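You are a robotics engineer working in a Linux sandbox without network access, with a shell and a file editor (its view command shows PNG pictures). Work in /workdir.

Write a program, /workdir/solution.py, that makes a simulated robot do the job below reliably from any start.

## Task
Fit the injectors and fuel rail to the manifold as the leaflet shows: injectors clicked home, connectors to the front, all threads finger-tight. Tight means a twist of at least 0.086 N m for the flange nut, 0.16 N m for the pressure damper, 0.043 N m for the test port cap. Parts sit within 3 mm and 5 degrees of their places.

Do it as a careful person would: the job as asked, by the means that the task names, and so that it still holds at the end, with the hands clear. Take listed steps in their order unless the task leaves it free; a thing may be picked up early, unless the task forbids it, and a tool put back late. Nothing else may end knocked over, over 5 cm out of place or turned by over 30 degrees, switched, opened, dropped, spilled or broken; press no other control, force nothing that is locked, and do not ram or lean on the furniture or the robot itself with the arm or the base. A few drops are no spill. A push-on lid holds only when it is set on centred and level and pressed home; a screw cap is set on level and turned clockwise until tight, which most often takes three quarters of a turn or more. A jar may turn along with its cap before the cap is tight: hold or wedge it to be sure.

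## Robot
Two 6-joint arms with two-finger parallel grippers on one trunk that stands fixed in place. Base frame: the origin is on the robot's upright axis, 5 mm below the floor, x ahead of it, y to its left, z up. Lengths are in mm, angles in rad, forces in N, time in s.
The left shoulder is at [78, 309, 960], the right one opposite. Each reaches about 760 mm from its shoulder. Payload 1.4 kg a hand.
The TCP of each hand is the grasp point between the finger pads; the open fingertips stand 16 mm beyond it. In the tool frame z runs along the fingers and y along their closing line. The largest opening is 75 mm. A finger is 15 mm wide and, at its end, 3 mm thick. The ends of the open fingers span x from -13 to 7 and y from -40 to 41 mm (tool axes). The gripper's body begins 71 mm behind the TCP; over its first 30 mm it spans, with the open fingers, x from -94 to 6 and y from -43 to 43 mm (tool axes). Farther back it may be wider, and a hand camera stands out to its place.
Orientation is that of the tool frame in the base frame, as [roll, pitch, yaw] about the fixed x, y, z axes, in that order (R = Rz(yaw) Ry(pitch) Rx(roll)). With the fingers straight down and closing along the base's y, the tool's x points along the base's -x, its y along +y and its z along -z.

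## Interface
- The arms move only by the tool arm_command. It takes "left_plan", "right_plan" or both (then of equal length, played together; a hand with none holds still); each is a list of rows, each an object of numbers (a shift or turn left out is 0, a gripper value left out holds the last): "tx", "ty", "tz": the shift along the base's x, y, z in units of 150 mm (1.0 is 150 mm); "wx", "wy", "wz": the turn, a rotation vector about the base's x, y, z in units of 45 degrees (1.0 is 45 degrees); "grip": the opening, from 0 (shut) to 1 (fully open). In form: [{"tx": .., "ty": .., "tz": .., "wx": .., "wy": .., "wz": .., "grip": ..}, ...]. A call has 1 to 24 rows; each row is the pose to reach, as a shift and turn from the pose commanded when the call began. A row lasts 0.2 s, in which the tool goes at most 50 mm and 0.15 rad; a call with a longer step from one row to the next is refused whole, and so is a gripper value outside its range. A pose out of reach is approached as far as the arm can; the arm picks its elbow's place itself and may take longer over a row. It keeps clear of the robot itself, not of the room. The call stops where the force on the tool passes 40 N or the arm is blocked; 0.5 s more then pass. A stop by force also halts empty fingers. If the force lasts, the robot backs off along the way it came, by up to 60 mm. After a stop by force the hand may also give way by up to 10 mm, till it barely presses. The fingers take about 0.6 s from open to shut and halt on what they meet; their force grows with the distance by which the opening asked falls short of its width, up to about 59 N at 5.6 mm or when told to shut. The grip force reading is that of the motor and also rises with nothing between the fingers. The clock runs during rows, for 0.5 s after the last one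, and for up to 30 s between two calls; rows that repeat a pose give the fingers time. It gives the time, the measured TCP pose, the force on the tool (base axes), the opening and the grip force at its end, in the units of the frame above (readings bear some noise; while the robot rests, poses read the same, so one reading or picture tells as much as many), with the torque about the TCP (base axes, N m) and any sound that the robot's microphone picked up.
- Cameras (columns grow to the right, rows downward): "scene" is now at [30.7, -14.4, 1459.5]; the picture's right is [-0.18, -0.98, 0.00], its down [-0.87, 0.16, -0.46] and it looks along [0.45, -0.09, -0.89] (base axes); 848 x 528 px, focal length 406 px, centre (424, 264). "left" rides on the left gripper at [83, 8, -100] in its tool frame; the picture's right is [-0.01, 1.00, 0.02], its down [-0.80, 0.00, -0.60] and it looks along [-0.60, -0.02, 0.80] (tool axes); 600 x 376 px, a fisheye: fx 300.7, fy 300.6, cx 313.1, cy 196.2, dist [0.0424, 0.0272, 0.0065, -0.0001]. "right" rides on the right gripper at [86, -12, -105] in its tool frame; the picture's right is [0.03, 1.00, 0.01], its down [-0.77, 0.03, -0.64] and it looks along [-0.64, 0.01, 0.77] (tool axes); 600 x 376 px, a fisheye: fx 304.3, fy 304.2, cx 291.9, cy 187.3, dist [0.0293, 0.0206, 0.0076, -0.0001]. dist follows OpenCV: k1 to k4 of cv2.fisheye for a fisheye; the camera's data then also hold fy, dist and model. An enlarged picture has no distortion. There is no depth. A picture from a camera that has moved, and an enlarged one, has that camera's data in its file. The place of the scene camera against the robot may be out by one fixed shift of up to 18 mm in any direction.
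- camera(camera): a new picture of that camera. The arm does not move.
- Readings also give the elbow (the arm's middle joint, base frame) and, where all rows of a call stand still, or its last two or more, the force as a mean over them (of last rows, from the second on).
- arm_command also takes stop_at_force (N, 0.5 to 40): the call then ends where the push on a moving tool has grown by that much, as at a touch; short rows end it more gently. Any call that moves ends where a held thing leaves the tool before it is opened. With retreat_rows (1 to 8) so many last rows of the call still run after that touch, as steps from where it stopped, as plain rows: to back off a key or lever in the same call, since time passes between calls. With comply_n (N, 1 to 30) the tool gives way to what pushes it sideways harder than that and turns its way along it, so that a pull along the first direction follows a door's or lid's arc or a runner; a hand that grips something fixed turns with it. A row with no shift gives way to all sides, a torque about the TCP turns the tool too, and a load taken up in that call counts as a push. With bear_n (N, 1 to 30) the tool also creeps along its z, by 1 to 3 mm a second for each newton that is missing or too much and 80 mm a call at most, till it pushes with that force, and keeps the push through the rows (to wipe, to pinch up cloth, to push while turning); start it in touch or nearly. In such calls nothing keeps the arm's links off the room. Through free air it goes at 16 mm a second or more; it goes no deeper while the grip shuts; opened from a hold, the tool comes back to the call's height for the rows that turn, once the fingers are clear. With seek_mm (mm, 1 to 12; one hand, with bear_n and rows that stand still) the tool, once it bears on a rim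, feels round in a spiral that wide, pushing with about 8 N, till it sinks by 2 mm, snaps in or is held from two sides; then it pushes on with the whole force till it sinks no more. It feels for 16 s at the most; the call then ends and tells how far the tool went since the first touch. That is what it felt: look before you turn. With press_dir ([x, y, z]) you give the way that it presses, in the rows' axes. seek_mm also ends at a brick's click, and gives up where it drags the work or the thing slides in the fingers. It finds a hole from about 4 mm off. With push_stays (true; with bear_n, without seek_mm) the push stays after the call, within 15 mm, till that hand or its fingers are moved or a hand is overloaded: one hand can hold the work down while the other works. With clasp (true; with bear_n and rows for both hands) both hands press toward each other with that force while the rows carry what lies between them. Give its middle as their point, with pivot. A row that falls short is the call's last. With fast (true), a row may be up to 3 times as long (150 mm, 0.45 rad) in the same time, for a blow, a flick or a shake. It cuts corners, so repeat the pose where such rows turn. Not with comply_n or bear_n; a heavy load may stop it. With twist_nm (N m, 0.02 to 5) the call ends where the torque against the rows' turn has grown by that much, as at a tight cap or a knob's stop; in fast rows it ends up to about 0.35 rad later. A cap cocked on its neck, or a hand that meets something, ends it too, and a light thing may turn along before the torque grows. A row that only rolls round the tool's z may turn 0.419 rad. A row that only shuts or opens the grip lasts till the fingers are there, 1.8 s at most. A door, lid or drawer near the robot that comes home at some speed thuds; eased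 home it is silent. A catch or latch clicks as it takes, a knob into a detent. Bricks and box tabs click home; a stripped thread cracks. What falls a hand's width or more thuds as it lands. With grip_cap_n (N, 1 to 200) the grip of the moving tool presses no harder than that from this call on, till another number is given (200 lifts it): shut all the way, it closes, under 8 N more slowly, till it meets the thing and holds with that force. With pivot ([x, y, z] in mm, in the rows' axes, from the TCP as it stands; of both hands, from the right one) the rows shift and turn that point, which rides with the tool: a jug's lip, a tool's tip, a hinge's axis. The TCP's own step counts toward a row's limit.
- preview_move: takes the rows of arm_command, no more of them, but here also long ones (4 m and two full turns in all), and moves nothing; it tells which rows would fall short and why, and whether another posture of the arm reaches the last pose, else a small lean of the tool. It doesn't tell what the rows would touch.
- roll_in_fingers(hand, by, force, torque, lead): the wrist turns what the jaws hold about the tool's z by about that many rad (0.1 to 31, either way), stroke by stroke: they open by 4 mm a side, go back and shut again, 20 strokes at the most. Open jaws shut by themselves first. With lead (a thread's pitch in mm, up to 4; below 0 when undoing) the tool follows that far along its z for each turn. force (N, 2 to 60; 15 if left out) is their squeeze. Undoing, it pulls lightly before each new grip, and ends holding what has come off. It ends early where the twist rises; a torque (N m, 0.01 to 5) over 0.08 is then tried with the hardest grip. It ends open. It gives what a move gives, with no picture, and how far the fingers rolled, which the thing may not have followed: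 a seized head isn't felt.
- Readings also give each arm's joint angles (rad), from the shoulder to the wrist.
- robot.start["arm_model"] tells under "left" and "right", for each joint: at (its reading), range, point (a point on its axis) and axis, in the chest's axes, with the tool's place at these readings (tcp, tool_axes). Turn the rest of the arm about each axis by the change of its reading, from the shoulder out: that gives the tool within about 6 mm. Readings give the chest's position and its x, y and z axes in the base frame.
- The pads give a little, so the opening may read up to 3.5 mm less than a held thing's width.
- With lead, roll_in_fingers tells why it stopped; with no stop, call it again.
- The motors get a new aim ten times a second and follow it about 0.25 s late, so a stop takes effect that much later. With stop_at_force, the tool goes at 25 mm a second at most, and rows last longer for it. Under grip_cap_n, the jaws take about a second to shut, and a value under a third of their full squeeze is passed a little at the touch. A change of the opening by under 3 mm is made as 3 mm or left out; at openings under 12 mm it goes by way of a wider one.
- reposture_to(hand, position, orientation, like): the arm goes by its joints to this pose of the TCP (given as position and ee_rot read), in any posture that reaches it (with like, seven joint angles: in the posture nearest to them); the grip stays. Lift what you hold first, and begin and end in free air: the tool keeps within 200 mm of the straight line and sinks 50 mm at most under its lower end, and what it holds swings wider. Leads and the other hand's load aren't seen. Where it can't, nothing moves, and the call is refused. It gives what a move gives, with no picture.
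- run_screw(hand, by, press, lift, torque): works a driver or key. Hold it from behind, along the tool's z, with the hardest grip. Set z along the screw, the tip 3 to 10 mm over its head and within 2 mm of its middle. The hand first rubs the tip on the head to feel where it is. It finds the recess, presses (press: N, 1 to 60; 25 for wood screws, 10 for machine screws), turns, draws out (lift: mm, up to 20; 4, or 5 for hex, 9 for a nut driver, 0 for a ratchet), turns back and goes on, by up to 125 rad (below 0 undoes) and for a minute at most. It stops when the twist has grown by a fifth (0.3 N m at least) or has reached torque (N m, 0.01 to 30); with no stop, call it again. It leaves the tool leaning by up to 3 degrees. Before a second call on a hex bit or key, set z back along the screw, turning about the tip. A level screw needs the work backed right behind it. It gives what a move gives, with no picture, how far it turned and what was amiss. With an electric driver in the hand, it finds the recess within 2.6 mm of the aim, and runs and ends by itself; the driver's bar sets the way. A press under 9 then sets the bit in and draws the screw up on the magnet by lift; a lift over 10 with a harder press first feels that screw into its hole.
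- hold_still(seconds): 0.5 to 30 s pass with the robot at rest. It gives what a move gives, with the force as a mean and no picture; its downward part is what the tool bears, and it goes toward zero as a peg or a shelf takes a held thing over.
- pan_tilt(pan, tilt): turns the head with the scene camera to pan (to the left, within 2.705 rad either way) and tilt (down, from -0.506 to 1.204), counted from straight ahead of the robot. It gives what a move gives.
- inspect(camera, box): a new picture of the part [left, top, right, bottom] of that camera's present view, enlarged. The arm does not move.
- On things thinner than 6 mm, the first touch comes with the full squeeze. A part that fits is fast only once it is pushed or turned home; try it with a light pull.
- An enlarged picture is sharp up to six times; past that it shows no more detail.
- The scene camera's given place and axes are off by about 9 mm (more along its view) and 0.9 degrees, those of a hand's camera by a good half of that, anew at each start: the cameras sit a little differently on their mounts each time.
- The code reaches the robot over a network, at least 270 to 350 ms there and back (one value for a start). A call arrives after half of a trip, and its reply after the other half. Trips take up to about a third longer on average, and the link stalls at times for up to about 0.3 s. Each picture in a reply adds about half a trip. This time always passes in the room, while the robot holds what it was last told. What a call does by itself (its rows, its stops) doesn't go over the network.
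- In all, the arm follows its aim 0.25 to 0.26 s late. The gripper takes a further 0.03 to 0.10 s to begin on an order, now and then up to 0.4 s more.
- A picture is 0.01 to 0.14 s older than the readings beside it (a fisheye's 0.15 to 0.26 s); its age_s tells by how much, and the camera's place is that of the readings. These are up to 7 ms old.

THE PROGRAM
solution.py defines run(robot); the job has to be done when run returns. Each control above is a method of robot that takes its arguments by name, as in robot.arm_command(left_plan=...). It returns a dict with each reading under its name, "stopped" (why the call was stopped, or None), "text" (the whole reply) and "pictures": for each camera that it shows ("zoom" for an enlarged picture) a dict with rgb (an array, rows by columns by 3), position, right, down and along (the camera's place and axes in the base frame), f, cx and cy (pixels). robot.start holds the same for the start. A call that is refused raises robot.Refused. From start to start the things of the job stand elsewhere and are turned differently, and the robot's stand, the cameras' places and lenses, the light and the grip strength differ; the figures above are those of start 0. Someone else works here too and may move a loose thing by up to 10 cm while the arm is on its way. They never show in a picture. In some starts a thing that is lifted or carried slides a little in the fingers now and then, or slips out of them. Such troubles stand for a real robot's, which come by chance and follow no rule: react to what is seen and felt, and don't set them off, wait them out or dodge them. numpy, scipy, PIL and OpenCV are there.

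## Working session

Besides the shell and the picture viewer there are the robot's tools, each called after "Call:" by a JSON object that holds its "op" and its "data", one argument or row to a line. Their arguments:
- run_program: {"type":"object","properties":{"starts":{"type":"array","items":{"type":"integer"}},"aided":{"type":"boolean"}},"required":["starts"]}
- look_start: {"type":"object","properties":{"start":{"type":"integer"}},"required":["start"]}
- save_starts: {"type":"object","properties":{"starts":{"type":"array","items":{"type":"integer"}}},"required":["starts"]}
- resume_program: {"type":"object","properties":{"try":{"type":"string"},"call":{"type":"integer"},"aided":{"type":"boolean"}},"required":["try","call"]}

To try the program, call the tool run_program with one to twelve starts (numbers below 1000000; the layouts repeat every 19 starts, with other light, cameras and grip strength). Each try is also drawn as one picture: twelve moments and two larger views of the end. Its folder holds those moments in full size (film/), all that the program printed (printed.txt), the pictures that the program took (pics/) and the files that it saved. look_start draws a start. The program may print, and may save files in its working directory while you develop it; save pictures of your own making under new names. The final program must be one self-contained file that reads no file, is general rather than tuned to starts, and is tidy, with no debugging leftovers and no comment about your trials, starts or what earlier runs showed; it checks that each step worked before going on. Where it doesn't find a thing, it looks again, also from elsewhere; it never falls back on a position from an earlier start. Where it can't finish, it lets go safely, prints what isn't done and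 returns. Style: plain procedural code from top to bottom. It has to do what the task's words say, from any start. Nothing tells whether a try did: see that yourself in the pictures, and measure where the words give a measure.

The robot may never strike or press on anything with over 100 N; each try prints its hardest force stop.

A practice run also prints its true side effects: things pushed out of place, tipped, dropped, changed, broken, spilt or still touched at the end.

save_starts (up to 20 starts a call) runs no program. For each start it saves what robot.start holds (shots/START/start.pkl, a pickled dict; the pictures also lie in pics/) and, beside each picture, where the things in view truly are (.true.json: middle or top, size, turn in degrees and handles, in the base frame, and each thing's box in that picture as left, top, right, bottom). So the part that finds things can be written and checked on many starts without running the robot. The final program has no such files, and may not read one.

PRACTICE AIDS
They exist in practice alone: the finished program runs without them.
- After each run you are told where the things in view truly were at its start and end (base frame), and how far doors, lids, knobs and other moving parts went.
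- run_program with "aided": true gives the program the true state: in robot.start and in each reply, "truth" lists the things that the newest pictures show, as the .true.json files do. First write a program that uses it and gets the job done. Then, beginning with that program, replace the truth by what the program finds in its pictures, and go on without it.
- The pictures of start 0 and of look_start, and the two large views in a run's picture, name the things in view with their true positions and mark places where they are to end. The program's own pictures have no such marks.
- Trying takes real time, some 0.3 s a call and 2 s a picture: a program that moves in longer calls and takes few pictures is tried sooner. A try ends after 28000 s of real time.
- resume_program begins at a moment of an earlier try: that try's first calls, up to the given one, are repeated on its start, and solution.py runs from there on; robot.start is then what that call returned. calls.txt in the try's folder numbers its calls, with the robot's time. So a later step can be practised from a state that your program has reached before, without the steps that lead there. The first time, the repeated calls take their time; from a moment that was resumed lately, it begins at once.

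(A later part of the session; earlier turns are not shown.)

```bash
cd /workdir && cat src/40_arm.py src/50_move.py
```

```text
# ---------------------------------------------------------------- the arms and their calibration

JOINT_RANGE = np.array([[-2.583, 3.019], [-1.536, 2.059], [0.035, 3.054], [-1.536, 1.536], [0.035, 3.107], [-2.059, 2.059]])
MID_JOINTS = np.array([0, 0.7, 1.2, 1.2, 1.57, 0])
FOREARM = np.hypot(60, 245)
PLAY = 0.14 * DEG  # how far the arm trails the motor of its first joint, either way

# The state that the pictures teach: the bench's pose in the base frame, the scene camera's mount, and for each arm its joints'
# offsets, slopes and sag, a drift of the tool that is forgotten as the arm moves on, its camera's and its own mount, and how far
# it overreaches when it is stretched out.
BLOCK = {'left': slice(10, 48), 'right': slice(48, 86)}
DRIFT = np.r_[0.6, 0.6, 0.6, 0.13 * DEG, 0.13 * DEG, 0.13 * DEG]
ARM_MEAN = np.r_[np.zeros(12), np.array([0, 0.2, 1.5, 3, 3, 2]) * DEG / 1000, np.zeros(20)]
ARM_SPREAD = np.r_[np.array([0.6, 0.7, 0.7, 2.5, 2, 2]) * DEG, np.ones(6) * 0.2 * DEG, np.array([0, 0.7, 1, 2, 2, 2]) * DEG / 1000,
                   DRIFT, 5, 5, 9, np.ones(3) * 0.4 * DEG, 9, 4, 4, np.ones(3) * 0.35 * DEG, 4, 6]
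STATE_SPREAD = np.r_[40, 40, 25, 5 * DEG, 7, 7, 12, np.ones(3) * 0.7 * DEG, ARM_SPREAD, ARM_SPREAD]


def shoulder(hand):
    return np.array([60, 300 * SIDE[hand], 960.0])


def forward(hand, q):
    """The tool's frame in the base frame, and the lever of the hand's weight about each joint."""
    s, q = SIDE[hand], np.transpose(q)
    links = [(rz(-s * q[0]), (0, 0, -s), (20, 0, 0)), (ry(q[1]), (0, 1, 0), (0, 0, 264)), (ry(q[2]), (0, 1, 0), (-60, 0, 245)),
             (ry(q[3]), (0, 1, 0), (0, 0, 73.6)), (rx(s * (np.pi / 2 - q[4])), (-s, 0, 0), (0, 0, 0)), (rz(-s * q[5]), (0, 0, -s), (44, 0, 166.7))]
    p, R, points, axes = shoulder(hand), np.eye(3), [], []
    for turn, axis, link in links:
        points.append(p)
        axes.append(R @ axis)
        R = R @ turn
        p = p + R @ link
    weight = p + R @ [-30, 0, -80]
    return frame(p, R), np.stack([-np.cross(axis, weight - point)[..., 2] for axis, point in zip(axes, points)], -1)


def inverse(hand, T):
    """The joint angles for tool frames in the base frame; not numbers where they are out of reach."""
    s = SIDE[hand]
    x, y, z = np.moveaxis(apply(T, (-44, 0, -166.7)) - shoulder(hand), -1, 0)
    swing = np.arctan2(y, x)
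    ahead, left = (np.cos(a)[..., None] * T[..., 0, :3] + np.sin(a)[..., None] * T[..., 1, :3] for a in (swing, swing + np.pi / 2))
    pitch = np.arctan2(ahead[..., 2], T[..., 2, 2]) % (2 * np.pi)
    out, up = np.hypot(x, y) - 20 - 73.6 * np.sin(pitch), z - 73.6 * np.cos(pitch)
    bend = (out ** 2 + up ** 2 - 264 ** 2 - FOREARM ** 2) / (2 * 264 * FOREARM)
    bend = np.where(abs(bend) > 1, np.nan, bend)
    lift = np.arctan2(out, up) - np.arctan2(FOREARM * np.sqrt(1 - bend ** 2), 264 + FOREARM * bend)
    elbow = np.arccos(bend) + np.arctan2(60, 245)
    return np.stack([-s * swing, lift, elbow, pitch - lift - elbow, np.pi / 2 + s * np.arcsin(np.clip(left[..., 2], -1, 1)),
                     -s * np.arctan2(left[..., 0], left[..., 1])], -1)


def joints(hand):
    """The joint readings, the first of them as finely as the pose tells it."""
    q = np.delete(np.array(W.reading[hand + '_joint angles'], float), 2)
    wrist = apply(read_pose(hand), (-44, 0, -166.7)) - shoulder(hand)
    return np.r_[q[0] + wrap(-SIDE[hand] * heading(wrist) - q[0], np.pi), q[1:]]


def read_pose(hand):
    return frame(W.reading[hand + '_position'], Rotation.from_euler('xyz', W.reading[hand + '_ee_rot']).as_matrix())


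def opening(hand):
    return W.reading[hand + '_gripper_width']


def bench(x=None):
    x = W.x if x is None else x
    return frame(x[:3], rz(x[3]))


def footing(hand, x):
    """The base frame as an arm has it, in the bench frame."""
    return inv(bench(x)) @ twist(x[BLOCK[hand]][30:36], shoulder(hand))


def joint_errors(hand, q, x):
    offset, slope, sag = x[BLOCK[hand]][:18].reshape(3, 6)
    return offset + slope * (q - MID_JOINTS) + sag * forward(hand, q)[1]


def stretched(q):
    return np.clip((0.85 - q[..., 2]) / 0.35, 0, 1.1)


def overreach(hand, swing, x):
    """How much farther than it should an arm reaches with its elbow straight, and which way."""
    return x[BLOCK[hand]][36] + x[BLOCK[hand]][37] * (swing - 0.5), rz(-SIDE[hand] * swing) @ [1, 0, 0.15]


def tool_at(hand, q, x):
    """Where the tool truly is at the joint readings q, under the state x."""
    amount, way = overreach(hand, q[..., 0], x)
    return footing(hand, x) @ frame((stretched(q) * amount)[..., None] * way) @ forward(hand, q + joint_errors(hand, q, x))[0] @ twist(x[BLOCK[hand]][18:24])


def tool(hand, x=None):
    """Where the tool truly is now; the pose reads finer than the joints do."""
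    q = joints(hand)
    return tool_at(hand, q + np.eye(6)[0] * W.slack[hand], W.x if x is None else x) @ inv(forward(hand, q)[0]) @ read_pose(hand)


def rough_joints(hand, T):
    """About the joint readings for each of the poses T; not numbers where they are out of reach."""
    T = inv(footing(hand, W.x)) @ T
    amount, way = overreach(hand, inverse(hand, T)[..., 0], W.x)
    return inverse(hand, frame(np.maximum(0, -amount)[..., None] * way) @ T) - joint_errors(hand, MID_JOINTS, W.x)


def joints_for(hand, T):
    """The joint readings at which the tool is truly at T."""
    q = rough_joints(hand, T)
    if np.isnan(q).any():
        raise Trouble('a pose is out of reach')
    for _ in range(3):
        here, *near = tool_at(hand, q + 1e-5 * np.eye(7, 6, -1), W.x)
        q = q + np.clip(np.linalg.solve(np.array([gap(here, pose) for pose in near]).T / 1e-5, gap(here, T)), -0.1, 0.1)
        q[2] = max(q[2], 0.36)
    return q


def mount(hand, x=None):
    return W.mounts[hand] @ twist((W.x if x is None else x)[BLOCK[hand]][24:30])


def eye(camera, x=None):
    x = W.x if x is None else x
    return inv(bench(x)) @ W.head @ twist(x[4:10]) if camera == 'scene' else tool(camera, x) @ mount(camera, x)


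def stated_pose(pic):
    return frame(pic['position'], Rotation.from_matrix(np.c_[pic['right'], pic['down'], pic['along']]).as_matrix())


def command(name, **arguments):
    """Calls the robot, keeps its readings and forgets as much of each tool's drift as its move calls for."""
    before = {hand: joints(hand) for hand in SIDE}
    force = {hand: np.array(W.reading[hand + '_ft_force']) for hand in SIDE}
    W.reading = {**W.reading, **getattr(W.robot, name)(**arguments)}
    for hand in SIDE:
        W.slack[hand] = np.clip(W.slack[hand] - joints(hand)[0] + before[hand][0], -PLAY, PLAY)
        if hand + '_plan' in arguments or arguments.get('hand') == hand:
            far = np.exp(-norm(joints(hand) - before[hand]) / 0.8)
            load = norm(W.reading[hand + '_ft_force'] - force[hand])
            kept = 0.75 * far
            drift = np.arange(len(W.x))[BLOCK[hand]][18:24]
            W.x[drift] *= far
            W.P[drift] *= kept
            W.P[:, drift] *= kept
            W.P[drift, drift] += ((1 - kept ** 2) * (1 + 3 * stretched(joints(hand))) + (load / 6) ** 2) * DRIFT ** 2
    return W.reading


def snap(camera, point=None, span=0):
    """A picture, enlarged to span mm around point if one is given."""
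    if point is None:
        pic = command('camera', camera=camera)['pictures'][camera]
    else:
        lens, T = W.lenses[camera], eye(camera)
        size = np.array(lens['rgb'].shape[1::-1])
        half = np.clip(lens['f'] * span / norm(point - T[:3, 3]), 60, size[1]) / 2 * np.array([size[0] / size[1] if camera == 'scene' else 1, 1])
        middle = np.clip(project({**lens, 'T': T}, point)[0], half, size - half)
        pic = command('inspect', camera=camera, box=[int(v) for v in np.r_[middle - half, middle + half]])['pictures']['zoom']
    if camera in SIDE:  # a joint may have crept since the last move
        T = stated_pose(pic) @ inv(W.mounts[camera])
        W.reading[camera + '_position'], W.reading[camera + '_ee_rot'] = T[:3, 3], Rotation.from_matrix(T[:3, :3]).as_euler('xyz')
    return {**pic, 'T': eye(camera)}


def learn(where, shape, pic, pivot, blockers, least=0.3):
    """Updates the state from a picture of a shape; where(x) is the camera's pose in the shape's frame under the state x."""
    seen_from = where(W.x)
    steps = np.diag(STATE_SPREAD * 1e-4 + 1e-12)
    J = np.array([untwist(seen_from @ inv(where(W.x + step)), pivot) / step.sum() for step in steps]).T
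    S = J @ W.P @ J.T + loose(0.1, 0.02) ** 2
    fit = search(shape, np.eye(4), [{**pic, 'T': seen_from}], np.linalg.cholesky(S), pivot, blockers)
    good = fit.quality > least and fit.count > 60 and norm(fit.x) < 7
    DEBUG('learn', fit, pivot, good)
    if good:
        gain = W.P @ J.T @ inv(S)
        for _ in range(3):
            W.x = W.x + gain @ untwist(fit.T @ where(W.x) @ inv(seen_from), pivot)
        W.P = W.P - gain @ (S - fit.spread) @ gain.T
    return good


def own_hand(hand):
    """The solids of a hand, which hide things from its camera."""
    solids = finger_shape(opening(hand) - 1)['solids'] + finger_shape(opening(hand) + 2)['solids'] + [PALM]
    return moved({'edges': np.zeros((0, 4, 3)), 'solids': solids}, tool(hand))['solids']


# ---------------------------------------------------------------- room to move

# Upright prisms with round corners: middle x and y, half lengths of the inner rectangle, radius of the corners, top.
FIXED = np.array([(39, 0, 70, 195, 0, 14), (20, 0, 38, 172, 0, 25), (97, 0, 5, 161, 0, 73), (18.7, 245, 90, 18.3, 0, 23.5), (-106, -10, 17, 80, 0, 42)]
                 + [row for y in BOSSES for row in [(0, y, 0, 0, 15, BOSS_TOP), (68, y, 24, 0, 18, 67), (45, y, 0, 0, 18, 55)]]
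                 + [row for x, y in STUDS for row in [(x, y, 0, 0, 10.5, POST_TOP), (x, y, 0, 0, 4, STUD_TOP)]])
# Upright posts that cover a part: a point of the part, a radius, and how far the top is over that point.
POSTS = {kind: [(0, 0, height / 2, radius, height / 2)] for kind, (radius, height) in SIZES.items()}
POSTS['injector'] = [(0, 0, 8, 8, 5), (0, 0, 26, 10.6, 10.6), (0, 0, 42, 10.6, 10.6), (0, 0, 56, 7, 7), (0, 0, 66, 7, 7), (18, 0, 45, 9, 8)]
POSTS['rail'] = ([(0, y, 24.5, 12, 10) for y in range(-150, 151, 12)] + [(x, y, 31, 13, 3) for x in (22, 38) for y in (-88, 88)]
                 + [(0, -136, 40, 7, 6.5), (0, 130, 40, 4, 6), (0, 168, 24.5, 8, 8), (0, 182, 24.5, 7, 5)])


def obstacles(without=()):
    rows = []
    for part in W.parts:
        if part.T is not None and not any(part is other for other in without):
            for *point, radius, over in POSTS[part.kind]:
                x, y, z = apply(part.T, point)
                if part.T[2, 2] < 0.9 and part.kind != 'injector':
                    radius, over = np.hypot(radius, over), radius
                rows.append((x, y, 0, 0, radius, z + over))
    return np.r_[FIXED, np.reshape(rows, (-1, 6))]


def hand_points(width):
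    """Points on a hand, in the tool's frame, each with the room that it is to be given."""
    points = []
    for z in [16, 12, 8, 3, -3, -10, -18, -26, -34, -42, -50, -60]:
        back, outer = np.interp(z, [-50, -42, -30, -12, 16], [-93, -65, -46, -30, -5]), np.interp(z, [-55, -12, 16], [24, 6.6, 2])
        for x in np.linspace(back, 7, 3 + int((16 - z) / 9)):
            points += [(x, s * (width / 2 + y), z, max(0, 5 - z) / 15) for s in (-1, 1) for y in (0, outer)]
    points += [(x, y, -73, 6) for x in np.linspace(-92, 4, 8) for y in np.linspace(-1, 1, 7) * max(41, width / 2 + 22)]
    points += [(x, y, -88, 8) for x in (-90, -44, 2) for y in (-39, 0, 39)] + [(-86, 0, -104, 22)]
    points += [(-44, 0, z, 34) for z in range(-105, -190, -20)]
    points += [(x, 0, -122, 11) for x in range(-10, 75, 12)] + [(84, y, -122, 19) for y in (-11, 11)]
    return np.array(points)


# Balls that cover the motors at the wrist, in the frame of the link that bears them.
WRIST = np.array([(x, y, z, 25) for x in (-78, -52) for y in (-14, 14) for z in (-14, 14)]
                 + [(x, y, z, 27) for x in (-14, 14) for y in (-22, 22) for z in (-90, -58, -20)], float)


def wrist_frame(hand, T):
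    """The frame of the wrist's link for each of the tool's frames T."""
    middle = apply(T, (-44, 0, -166.7))
    swing = heading((middle - apply(inv(bench()), shoulder(hand))).T).T
    return frame(middle, rz(swing) @ ry(np.arctan2(np.cos(swing) * T[..., 0, 2] + np.sin(swing) * T[..., 1, 2], T[..., 2, 2])))


def clearance(points, T, things):
    """How much more room than they need the points have, up to 20 mm, when carried by each of the frames T."""
    P = apply(T, points[:, :3]).astype(np.float32)
    x, y, z = np.moveaxis(apply(bench().astype(np.float32), P), -1, 0).reshape(3, -1)
    trunk = np.maximum(np.maximum(x - 160, z - 900), abs(y) - 470)
    x, y, z = np.moveaxis(apply(inv(W.leaflet).astype(np.float32), P), -1, 0).reshape(3, -1)
    leaflet = np.maximum(np.maximum(0.5 * z - 0.87 * x, z - 262), abs(y) - 210) - 5
    x, y, z = np.moveaxis(P, -1, 0).reshape(3, -1)
    room = np.minimum(z, np.minimum(trunk, leaflet))
    reach = np.resize(points[:, 3].astype(np.float32) + 20, len(x))
    for mx, my, hx, hy, radius, top in things if len(x) else []:
        if abs(np.clip(mx, x.min(), x.max()) - mx) < hx + radius + 60 and abs(np.clip(my, y.min(), y.max()) - my) < hy + radius + 60:
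            i = np.flatnonzero((abs(x - np.float32(mx)) - reach < hx + radius) & (abs(y - np.float32(my)) - reach < hy + radius))
            aside, above = np.hypot(np.maximum(abs(x[i] - mx) - hx, 0), np.maximum(abs(y[i] - my) - hy, 0)) - radius, z[i] - top
            room[i] = np.minimum(room[i], np.where((aside > 0) & (above > 0), np.hypot(aside, above), np.maximum(aside, above)))
    return np.minimum((room.reshape(P.shape[:-1]) - points[:, 3]).min(-1), 20)


def room_for(hand, points, T, things):
    return np.minimum(clearance(points, T, things), clearance(WRIST, wrist_frame(hand, T), things))


def strain(hand, T):
    """How awkward each of the poses T is for an arm: 0 is easy, infinite is out of reach."""
    q = rough_joints(hand, T)
    spare = np.minimum(q - JOINT_RANGE[:, 0], JOINT_RANGE[:, 1] - q) - [0.1, 0.1, 0.45, 0.06, 0.3, 0.06]
    cost = (np.maximum(0, 1 - spare / 0.4) ** 2).sum(-1) + 0.3 * (q[..., 4] - np.pi / 2) ** 2
    return np.where(np.all(spare > 0, axis=-1), cost, np.inf)


# ---------------------------------------------------------------- moving

def row(step, width=None):
    values = dict(zip(['tx', 'ty', 'tz', 'wx', 'wy', 'wz'], map(float, np.r_[step[:3] / 150, step[3:] / (np.pi / 4)])))
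    return values if width is None else {**values, 'grip': float(np.clip(width / 75, 0, 1))}


def follow(hand, path, width=None, **options):
    """Takes a hand through a list of joint readings."""
    poses = [read_pose(hand)] + [forward(hand, q)[0] for q in path]
    for k in range(0, len(path), 24):
        rows = [row(gap(poses[k], T), width) for T in poses[k + 1:k + 25]]
        if command('arm_command', **{hand + '_plan': rows}, **options)['stopped']:
            return False
    return True


def nudge(hand, step, rows=1, width=None, **options):
    """Shifts and turns a hand by a step given in the bench's axes."""
    step = np.kron(np.eye(2), bench()[:3, :3]) @ np.r_[step, np.zeros(6 - len(step))]
    rows = max(rows, int(np.ceil(norm(step[:3]) / 45)), int(np.ceil(norm(step[3:]) / 0.14)))
    return command('arm_command', **{hand + '_plan': [row(step * k / rows, width) for k in range(1, rows + 1)]}, **options)


def glide(hand, T, within=2.0, width=None, speed=25, **options):
    """Takes a hand straight to T, and goes after what it falls short by. Tells whether nothing stopped it."""
    for attempt in range(4):
        q, short = joints_for(hand, T), gap(tool(hand), T)
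        if attempt and max(norm(short[:3]), 100 * norm(short[3:]) - 1) < within:
            break
        swing = q[0] - W.slack[hand] - joints(hand)[0]
        q[0] += np.sign(swing) * PLAY if abs(swing) > PLAY / 3 else -W.slack[hand]
        step = gap(read_pose(hand), forward(hand, q)[0])
        rows = int(np.clip(np.ceil(max(norm(step[:3]) / speed, norm(step[3:]) / 0.12)), 1, 24))
        if command('arm_command', **{hand + '_plan': [row(step * k / rows, width) for k in range(1, rows + 1)]}, **options)['stopped']:
            return False
    return True


def between(hand, q0, q1):
    """Joint readings from q0 to q1, a row's way apart."""
    count = 1
    while True:
        path = np.linspace(q0, q1, count + 1)
        poses = forward(hand, path)[0]
        steps = inv(poses[:-1]) @ poses[1:]
        longest = max(norm(steps[:, :3, 3], axis=1).max() / 42, Rotation.from_matrix(steps[:, :3, :3]).magnitude().max() / 0.135)
        if longest <= 1:
            return list(path[1:])
        count = int(np.ceil(count * longest))


def carried_points(hand, width):
    points = hand_points(width)
    if W.held[hand]:
        corners = apply(W.held[hand].in_hand, SHAPES[W.held[hand].kind]['edges'][::9, 0])
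        points = np.r_[points, np.c_[corners, np.zeros(len(corners))]]
    return points


def ways_up(hand, q, height):
    """Lists of joint readings that take a hand from q up to a height: straight, toward its shoulder, or first back along its fingers."""
    T = tool_at(hand, q, W.x)
    if T[2, 3] >= height:
        yield [q]
    inward = unit((apply(inv(bench()), shoulder(hand)) - T[:3, 3]) * [1, 1, 0])
    for back in (0, 40, 80):
        for nearer in (0, 30, 70):
            stops = [backed(T, back), frame(UP * max(0, height - backed(T, back)[2, 3]) + inward * nearer) @ backed(T, back)]
            if strain(hand, np.array(stops)).max() < np.inf:
                yield [q] + [joints_for(hand, stop) for stop in stops[0 if back else 1:]]


def route(hand, q0, q1, points):
    """Joint readings that take the points on a hand from q0 to q1, over the things in their way."""
    things, ends = obstacles(), tool_at(hand, np.array([q0, q1]), W.x)
    spare = room_for(hand, points, ends, things)

    def free(stops, margin):
        poses = tool_at(hand, np.concatenate([stops[:1]] + [np.linspace(a, b, 3 * len(between(hand, a, b)) + 1) for a, b in zip(stops, stops[1:])]), W.x)
        needed = np.min(spare - 1 + norm(poses[:, None, :3, 3] - ends[:, :3, 3], axis=2) * margin / 110, axis=1)
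        return np.all(room_for(hand, points, poses, things) >= np.minimum(needed, margin))

    for margin in (14, 7, 2):
        for height in (0, 90, 130, 170, 210, 250, 290):
            out, back = (next((way for way in ways_up(hand, q, height) if free(way, margin)), None) for q in (q0, q1))
            if out and back and free([out[-1], back[-1]], margin):
                stops = out + back[::-1]
                return sum([between(hand, a, b) + [b] for a, b in zip(stops, stops[1:])], [])[:-1]
    raise Trouble('no free way for the arm')


def swing_to(hand, q, width=None):
    if width is not None and opening(hand) > width + 3:
        set_jaws(hand, width)
    if not follow(hand, route(hand, joints(hand), q, carried_points(hand, opening(hand)))):
        raise Trouble('the arm was stopped on its way')
    if width is not None and abs(opening(hand) - width) > 2:
        set_jaws(hand, width)


def park(hand):
    """Folds an arm away, out to its side."""
    q = inverse(hand, frame((130, 550 * SIDE[hand], 1030), rz(1.3 * SIDE[hand]) @ DOWN))
    if norm(joints(hand) - q) > 0.1:
        swing_to(hand, q)


def travel(hand, goal, width=None):
    """Takes a hand to the frame or joint readings goal, with the other arm out of the way."""
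    park('left' if hand == 'right' else 'right')
    swing_to(hand, goal if goal.ndim == 1 else joints_for(hand, goal), width)


def set_jaws(hand, width, force=200):
    return command('arm_command', **{hand + '_plan': [row(np.zeros(6), width)]}, grip_cap_n=force)


DOWN = np.diag([-1.0, 1, -1])
PAD = np.array([2.5, 0, 12])  # the point between the fingertips that a part is held at


def pointing(azimuth, tilt):
    """The tool's axes with the fingers closing level, and leaning out toward azimuth by tilt."""
    return rz(azimuth) @ ry(-tilt) @ DOWN
```

```bash
cd /workdir && cat src/60_see.py src/65_find.py
```

```text
# ---------------------------------------------------------------- looking

MIDDLE = np.array([40, 0, 40.0])  # of the manifold
LANDMARKS = np.array([(x, y, 55.0) for x in (0, 90) for y in BOSSES])
SPIN = {'seal': 0.01, 'spacer': 0.01, 'cap': 0.01, 'nut': 20, 'damper': 20, 'injector': 16, 'rail': 1}  # doubt of a turn about the axis


def placed(parts):
    return [moved(SHAPES[part.kind], part.T) for part in parts if part.T is not None]


def middle_of(part, T=None):
    return apply(part.T if T is None else T, (0, 0, SIZES[part.kind][1] / 2))


def scenery(at=np.inf):
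    """The solids of all that stands on the bench, but for a part that has its middle at the given point."""
    others = [part for part in W.parts if part.T is not None and norm(middle_of(part) - at) > 6]
    return sum([shape['solids'] for shape in [MANIFOLD, moved(LEAFLET, W.leaflet)] + placed(others)], [])


def blockers(hand, without=None):
    """All that hides things from a hand's camera, but for the manifold and the part without."""
    solids = own_hand(hand) + sum([shape['solids'] for shape in placed(part for part in W.parts if part is not without)], [])
    if W.held[hand] and W.held[hand] is not without:
        solids += moved(SHAPES[W.held[hand].kind], tool(hand) @ W.held[hand].in_hand)['solids']
    return solids


def take_bearings(hand, pivot):
    """Learns from a picture of the manifold where the hand is."""
    pic, drift, kept = snap(hand), np.arange(len(W.x))[BLOCK[hand]][18:24], W.P.copy()
    for doubt in (0, 5):
        W.P[drift, drift] += (doubt * DRIFT) ** 2
        if learn(lambda x: eye(hand, x), MANIFOLD, pic, pivot, blockers(hand), 0.38):
            return True
    W.P = kept
    return False


def view_poses(hand, target, farthest, floor):
    """Random poses that a hand can take, clear of all things and of the height floor, with its camera toward target."""
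    azimuth, lean, tilt, right, down, distance = W.random.uniform((-np.pi, -0.7, -0.5, -0.5, -0.4, 130), (np.pi, 0.7, 0.9, 0.5, 0.05, farthest), (2500, 6)).T
    R = rz(azimuth) @ rx(lean) @ ry(-tilt) @ DOWN
    sight = apply(mount(hand), unit(np.c_[right, down, np.ones(len(R))]) * distance[:, None])
    T = frame(target - np.einsum('nij,nj->ni', R, sight), R)
    T = T[strain(hand, T) < 1.5]
    return T[room_for(hand, hand_points(75), T, np.r_[obstacles(), [(200, 0, 400, 700, 0, floor)]]) > 12]


def shares_seen(hand, T, P, solids, wide):
    """For each of the poses T, the share of the points that a hand's camera sees, out to so wide a view."""
    carried = apply(inv(T), P).reshape(-1, 3)
    x, y, z = apply(inv(mount(hand)), carried).T
    seen = (abs(x) < wide * z) & (abs(y) < 0.58 * z) & ~hidden(carried, mount(hand)[:3, 3], finger_shape(75)['solids'] + [PALM])
    seen[seen] = ~hidden(np.tile(P, (len(T), 1))[seen], np.repeat((T @ mount(hand))[:, :3, 3], len(P), 0)[seen], solids)
    return seen.reshape(len(T), len(P)).mean(1)


def face(P, hands=None):
    """Takes a hand to where its camera sees the points well, and the manifold too. Tells which hand, if any can."""
    options = []
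    for hand in hands or W.hands:
        T = view_poses(hand, P.mean(0), 400, 80 if missing('injector') else 40)
        if len(T):
            sight = (T @ mount(hand))[:, :3, 3] - P.mean(0)
            share = shares_seen(hand, T, P[::1 + len(P) // 25], scenery(at=P.mean(0)), 0.7)
            merit = 3 * share + shares_seen(hand, T, LANDMARKS, [], 1.2) + unit(sight)[:, 2] - norm(sight, axis=1) / 300 - 0.3 * strain(hand, T)
            options += [(merit.max(), hand, T[merit.argmax()])] * int(share.max() > 0.15)
    if not options:
        return None
    _, hand, T = max(options, key=lambda option: option[0])
    travel(hand, T, 75)
    take_bearings(hand, P.mean(0))
    return hand


def calibrate(hand):
    """Learns how the camera sits from its own fingers, and the joints' errors from views of the manifold. Tells whether it could."""
    T = np.concatenate([view_poses(hand, MIDDLE + (0, y, 0), 560, 110) for y in (-120, 0, 120)])
    T = T[shares_seen(hand, T, LANDMARKS, [], 1) > 0.6]
    if len(T) < 10:
        return False
    distance = norm((T @ mount(hand))[:, :3, 3] - MIDDLE, axis=1)
    views = rough_joints(hand, T[distance < max(340, np.percentile(distance, 30))])
    for width in (20, 45, 75):
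        set_jaws(hand, width)
        learn(lambda x: mount(hand, x), finger_shape(opening(hand)), snap(hand, tool(hand)[:3, 3], 60 + width), np.zeros(3), [PALM])
    bent, straight = views[views[:, 2] >= min(0.85, np.median(views[:, 2]))], views[views[:, 2] < 0.62]
    chosen = [bent[norm(bent - np.median(bent, axis=0), axis=1).argmin()]]
    for _ in range(4):
        chosen.append(bent[np.min([norm(bent - q, axis=1) for q in chosen], axis=0).argmax()])
    if len(straight):
        chosen += [straight[straight[:, 0].argmin()], straight[straight[:, 0].argmax()]]
    good = 0
    for q in chosen:
        travel(hand, q)
        good += take_bearings(hand, MIDDLE)
    return good >= 3


def locate(hand, part, pics, spread):
    """Fits a part that rests somewhere. Tells whether it is there."""
    middle = apply(part.T, (0, 0, SIZES[part.kind][1] / 2))
    pics = [{**pic, 'T': eye(hand)} for pic in pics]
    fit = search(SHAPES[part.kind], part.T, pics, spread, middle, blockers(hand, part) + MANIFOLD['solids'])
    DEBUG('locate', fit, part, pics)
    if fit.quality > 0.35 and fit.count > 25:
        part.T = fit.T
        return True
    return False


def locate_in_hand(hand, pics, spread):
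    """Fits the part that a hand holds. Tells whether it is as expected."""
    part = W.held[hand]
    T = tool(hand)
    pics = [{**pic, 'T': eye(hand)} for pic in pics]
    shape = SHAPES[part.kind]
    if part.kind == 'seal':
        across = part.in_hand[1, :3]
        shape = moved(shape, frame(R=np.eye(3) - np.outer(across, across) * (1 - min(1, (opening(hand) + 0.3) / 21.9))))
    fit = search(shape, T @ part.in_hand, pics, np.kron(np.eye(2), T[:3, :3]) @ spread, apply(T, PAD), blockers(hand, part) + MANIFOLD['solids'])
    DEBUG('held', fit, part, pics, shape)
    if fit.quality > 0.3 and fit.count > 25:
        part.in_hand = inv(T) @ fit.T
        return True
    return False


# ---------------------------------------------------------------- finding things

# The colour of each kind and its spread: red less green, blue less green and brightness, as logarithms.
OPPONENTS = np.array([[1, -1, 0], [0, -1, 1], [1 / 3, 1 / 3, 1 / 3]])
COLOURS = {'injector': ((0.52, -0.52, 4.2), (0.13, 0.2, 0.3)), 'damper': ((0.19, -0.82, 4.5), (0.1, 0.2, 0.35)),
           'cap': ((-0.3, 0.37, 4.25), (0.2, 0.13, 0.4)), 'spacer': ((0.35, -0.32, 3.9), (0.1, 0.12, 0.28)),
           'seal': ((0.03, -0.08, 3.7), (0.08, 0.08, 0.2)), 'nut': ((0.04, -0.1, 4.4), (0.08, 0.08, 0.35))}
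PLAN = np.stack(np.meshgrid(np.arange(-195, 330, 3.0), np.arange(-591, 592, 3.0), [0.0], indexing='ij'), -1)[:, :, 0]


def grid_of_frames(xs, ys, yaws):
    x, y, yaw = (v.ravel() for v in np.meshgrid(xs, ys, yaws))
    return frame(np.c_[x, y, 0 * x], rz(yaw))


def means_under(pic, image, frames, points):
    """The mean of an image under the points, for each of the frames that carry them."""
    u, v = np.clip(project(pic, apply(frames, points).reshape(-1, 3)).round(), 0, np.array(image.shape[::-1]) - 1).astype(int).T
    return image[v, u].reshape(len(frames), -1).mean(1)


def plate_guesses(pic):
    """The likeliest poses of the manifold, from its blue plate, in a picture whose pose is given in the base frame."""
    red, blue, _ = np.moveaxis(tones(pic) @ OPPONENTS.T, -1, 0)
    blueness = cv2.GaussianBlur(np.clip(4 * (blue - red - 0.1), 0, 1), (0, 0), 2.5)
    frames = raised(grid_of_frames(np.arange(200, 700, 12), np.arange(-480, 481, 16), np.arange(-64, 65, 4) * DEG), W.x[2])
    rim = [(-24, y, 7) for y in range(-180, 181, 40)] + [(x, y, 7) for x in (0, 35, 70) for y in (-184, 184)] + [(72, y, 7) for y in (-88, 0, 88)]
    around = [(-60, y, 0) for y in (-150, 0, 150)] + [(x, y, 0) for x in (-24, 70) for y in (-225, 225)] + [(15, y, 18) for y in (-110, 0, 110)]
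    frames = frames[np.argsort(means_under(pic, blueness, frames, around) - means_under(pic, blueness, frames, rim))]
    for _ in range(3):
        yield frames[0]
        frames = frames[norm(frames[:, :3, 3] - frames[0, :3, 3], axis=1) > 40]


def find_manifold():
    """Finds the bench frame with the scene camera, which turns about if it has to."""
    for pan in (None, -0.6, 0.6):
        if pan is not None:
            command('pan_tilt', pan=pan, tilt=1.0)
        W.lenses['scene'] = snap('scene')
        for guess in plate_guesses({**W.lenses['scene'], 'T': W.head}):
            W.x[:4] = *guess[:3, 3], heading(guess[:3, 0])
            if learn(lambda x: eye('scene', x), MANIFOLD, snap('scene', np.array([10, 30, 30.0]), 340), MIDDLE, arm_solids(), 0.4):
                return
    raise Trouble('the manifold is not to be seen')


def find_leaflet(pic):
    """The pose of the leaflet, from its white margin against the bench."""
    white = tones(pic).min(2)
    sheet = frame(UP * 4, ry(-np.pi / 3))
    T = frame((240, 0, 0))
    for x, y, yaw, insets in ((8, 14, 2.5, (5, 13)), (1.5, 2, 0.5, (3, 7))):
        frames = T @ grid_of_frames(np.arange(-14, 15) * x, np.arange(-16, 17) * y, np.arange(-9, 10) * yaw * DEG)
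        margin, beyond = ([p for d in np.multiply(insets, side) for p in [(d, y, 0) for y in np.linspace(-190, 190, 8)]
                           + [(x, s * (210 - d), 0) for x in (20, 60, 100, 140) for s in (-1, 1)]] for side in (1, -1))
        T = frames[np.argmax(means_under(pic, white, frames @ sheet, margin) - means_under(pic, white, frames @ sheet, beyond))]
    return T


def arm_solids():
    """Rough solids around both arms."""
    cube = np.array([(x, y, z) for x in (-1, 1) for y in (-1, 1) for z in (-1, 1)]) * 50
    solids = []
    for hand in SIDE:
        chain = [shoulder(hand) - UP * 60, shoulder(hand), W.reading[hand + '_elbow'], *apply(read_pose(hand), [(-44, 0, -220), (-20, 0, -30)])]
        solids += [hull(apply(inv(bench()), np.r_[a + cube, b + cube])) for a, b in zip(chain, chain[1:])]
    return solids


def shows(pic, P, solids, margin=4):
    """Which points are to be seen in a picture."""
    seen = inside(pic, project(pic, P), margin) & ((P - pic['T'][:3, 3]) @ pic['T'][:3, 2] > 0)
    seen[seen] = ~hidden(P[seen], pic['T'][:3, 3], solids)
    return seen


def body_points(kind, T):
    radius, height = SIZES[kind]
    a = np.arange(40) * 2.4
    return apply(T, np.c_[0.7 * radius * np.cos(a), 0.7 * radius * np.sin(a), np.linspace(0.15, 0.95, 40) * height])


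def rests(kind, fallen):
    """The ways that a part can stand and, if it may have fallen, lie: its axes, and the spread of its turns about them."""
    spin = SPIN[kind]
    lean = 4 if kind == 'injector' else 0.3
    ways = [(rz(yaw * DEG), (lean, lean, spin)) for yaw in {'injector': range(0, 360, 60), 'nut': (0, 30)}.get(kind, [0])]
    if fallen or kind == 'injector':
        tilts = {'nut': [106], 'damper': [76, 101]}.get(kind, [90])
        rolls = (83, 150, 210, 277) if kind == 'injector' else [30]
        ways += [(rz(k * np.pi / 6) @ ry(tilt * DEG) @ rz(roll * DEG), (7, 7, spin)) for k in range(12) for tilt in tilts for roll in rolls]
        ways += [(rx(np.pi), (0.3, 0.3, spin))] * (kind in ('nut', 'cap', 'damper'))
    return ways


def spots(kind, pic, solids):
    """Points over the bench where a picture has a kind's colour and edges that run all ways, the best first."""
    radius, height = SIZES[kind]
    P = PLAN + UP * min(0.8 * height, 30)
    uv = project(pic, P.reshape(-1, 3)).reshape(*P.shape[:2], 2)
    seen = shows(pic, P.reshape(-1, 3), solids).reshape(P.shape[:2])
    like = np.exp(-0.5 * (((lookup(tones(pic), uv) @ OPPONENTS.T - COLOURS[kind][0]) / COLOURS[kind][1]) ** 2).sum(-1))
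    edges = lookup(cv2.GaussianBlur(np.maximum(np.dstack(edge_maps(pic, 1)[::2]) - 0.02, 0), (0, 0), 3), uv)
    near = cv2.GaussianBlur(np.dstack([seen, like, edges]) * seen[..., None], (0, 0), radius / 4)
    score = np.sqrt(near[..., 1] * near[..., 2:].min(-1) / (near[..., 0] + 0.05))
    peaks = (score >= cv2.dilate(score, np.ones((11, 11)))) & (score > 0.045)
    return P[peaks][np.argsort(-score[peaks])][:5]


def identify(kind, pic, spot, solids, fallen):
    """The best fit of a part of a kind in line with a spot, with its score and the share of the part that is in view."""
    shape, (radius, height), eye = SHAPES[kind], SIZES[kind], pic['T'][:3, 3]
    fits = []
    for R, turns in rests(kind, fallen):
        middle = R @ UP * 0.58 * height
        level = middle[2] - (shape['edges'][:, 0] @ R[2]).min()
        point = spot + (eye - spot) * (level - spot[2]) / (eye[2] - spot[2])
        prior = loose((radius / 2, radius / 2, 0.7), 0) + loose(0, turns, R)
        fits.append((search(shape, frame(point - middle, R), [pic], prior, point, solids, 1), prior, point))
    fits.sort(key=lambda entry: -entry[0].quality * entry[0].count ** 0.3)
    fit = max((search(shape, fit.T, [pic], prior * 0.7, point, solids, 2) for fit, prior, point in fits[:3]), key=lambda fit: fit.quality * fit.count ** 0.3)
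    P = body_points(kind, fit.T)
    seen = shows(pic, P, solids)
    fit.kind, fit.share, fit.score, fit.middle = kind, seen.mean(), 0, P.mean(0)
    coloured = P[16:26][seen[16:26]] if kind == 'injector' else P[seen]
    if len(coloured) and fit.count > 15 and vacant(fit.middle):
        colour = OPPONENTS @ np.median(lookup(tones(pic), project(pic, coloured)[None])[0], axis=0)
        fit.score = fit.quality - 0.01 * (((colour - COLOURS[kind][0]) / COLOURS[kind][1]) ** 2).sum()
    DEBUG('identify', fit, pic)
    return fit


def vacant(point):
    """Whether a loose part could have its middle at a point."""
    return point[0] > PLAN[0, 0, 0] and all((planes @ np.r_[point, 1]).max() > 4 for planes, _, _ in scenery() + STAND)


def missing(kind=None):
    return [part for part in W.parts if part.T is None and kind in (None, part.kind) and all(part is not held for held in W.held.values())]


def search_holders(pic, own):
    """Places the missing parts that stand in the rack or on the rail's stand; own are the robot's solids, which hide things."""
    for kind, place in [('rail', RAIL_STAND)] + [('injector', (x, y, 5)) for x, y in RACK_HOLES]:
        if missing(kind) and all(part.T is None or norm(part.T[:3, 3] - place) > 10 for part in W.parts):
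            fits = [search(SHAPES[kind], frame(place, rz(k * np.pi / 3)), [pic], loose((2, 2, 0.7), (1, 1, SPIN[kind])), place + UP * 12, own + scenery(), 1)
                    for k in range(1 if kind == 'rail' else 6)]
            fit = max(fits, key=lambda fit: fit.quality)
            if fit.quality > 0.42 and fit.count > 100:
                missing(kind)[0].T = fit.T


def search_picture(pic, own, fallen):
    """Places the missing parts that a picture plainly shows, and gives the fits that need a closer look."""
    leads = []
    for kind in COLOURS:
        for spot in spots(kind, pic, own + scenery()) if missing(kind) else []:
            if missing(kind) and vacant(spot):
                fit = identify(kind, pic, spot, own + scenery(), fallen)
                if fit.score > 0.46 and fit.share > 0.7 and fit.T[2, 2] > 0.99 and kind != 'injector':
                    missing(kind)[0].T = fit.T
                elif fit.score > 0.34:
                    leads.append(fit)
    return leads


def next_patch(cells, near):
    """The cells to look at next: a picture's worth, from the one closest to the point near."""
    first = cells[norm(cells - near, axis=1).argmin()]
    middle = cells[norm(cells - first, axis=1) < 190].mean(0)
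    return first, cells[norm(cells - middle, axis=1) < max(140, norm(first - middle) + 1)]


def follow_lead(lead, fallen):
    """Has a close look at a doubtful fit, and places the part if it is there."""
    hand = face(body_points(lead.kind, lead.T))
    if hand:
        pic = snap(hand, lead.middle, 70 + SIZES[lead.kind][1])
        fit = identify(lead.kind, pic, lead.middle, own_hand(hand) + scenery(), fallen)
        if fit.score > 0.36 and fit.share > 0.4:
            missing(lead.kind)[0].T = fit.T


def survey(near, fallen=False):
    """Looks for the missing parts, from near a point outward: with the scene camera, then with the hands' where that does not see."""
    for hand in SIDE:
        park(hand)
    for point in ((-100, 20, 30), (20, 245, 40)):
        if missing('rail') or missing('injector'):
            search_holders(snap('scene', np.array(point), 260), arm_solids())
    cells = PLAN[3::8, ::8].reshape(-1, 3) + UP * 8
    reached = np.min([norm((apply(bench(), cells) - shoulder(hand))[:, :2], axis=1) for hand in SIDE], axis=0) < 750
    cells = cells[reached & (clearance(np.zeros((1, 4)), frame(cells), FIXED) > 6)]
    in_view = shows({**W.lenses['scene'], 'T': eye('scene')}, cells, arm_solids() + scenery(), 12)
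    leads = []
    for by_hand, cells in ((False, cells[in_view]), (True, cells[~in_view]), (True, cells[in_view])):
        for _ in range(16):
            while by_hand and leads:
                lead = leads.pop(np.argmax([lead.score for lead in leads]))
                if missing(lead.kind) and vacant(lead.middle):
                    follow_lead(lead, fallen)
            if not missing() or not len(cells):
                break
            first, patch = next_patch(cells, near)
            camera = face(patch) if by_hand else 'scene'
            cells = cells[norm(cells - first, axis=1) > 40]
            if camera:
                pic, own = snap(camera, patch.mean(0), 300), own_hand(camera) if by_hand else arm_solids()
                leads += search_picture(pic, own, fallen)
                cells = cells[~shows(pic, cells, own + scenery(), 20)]
```

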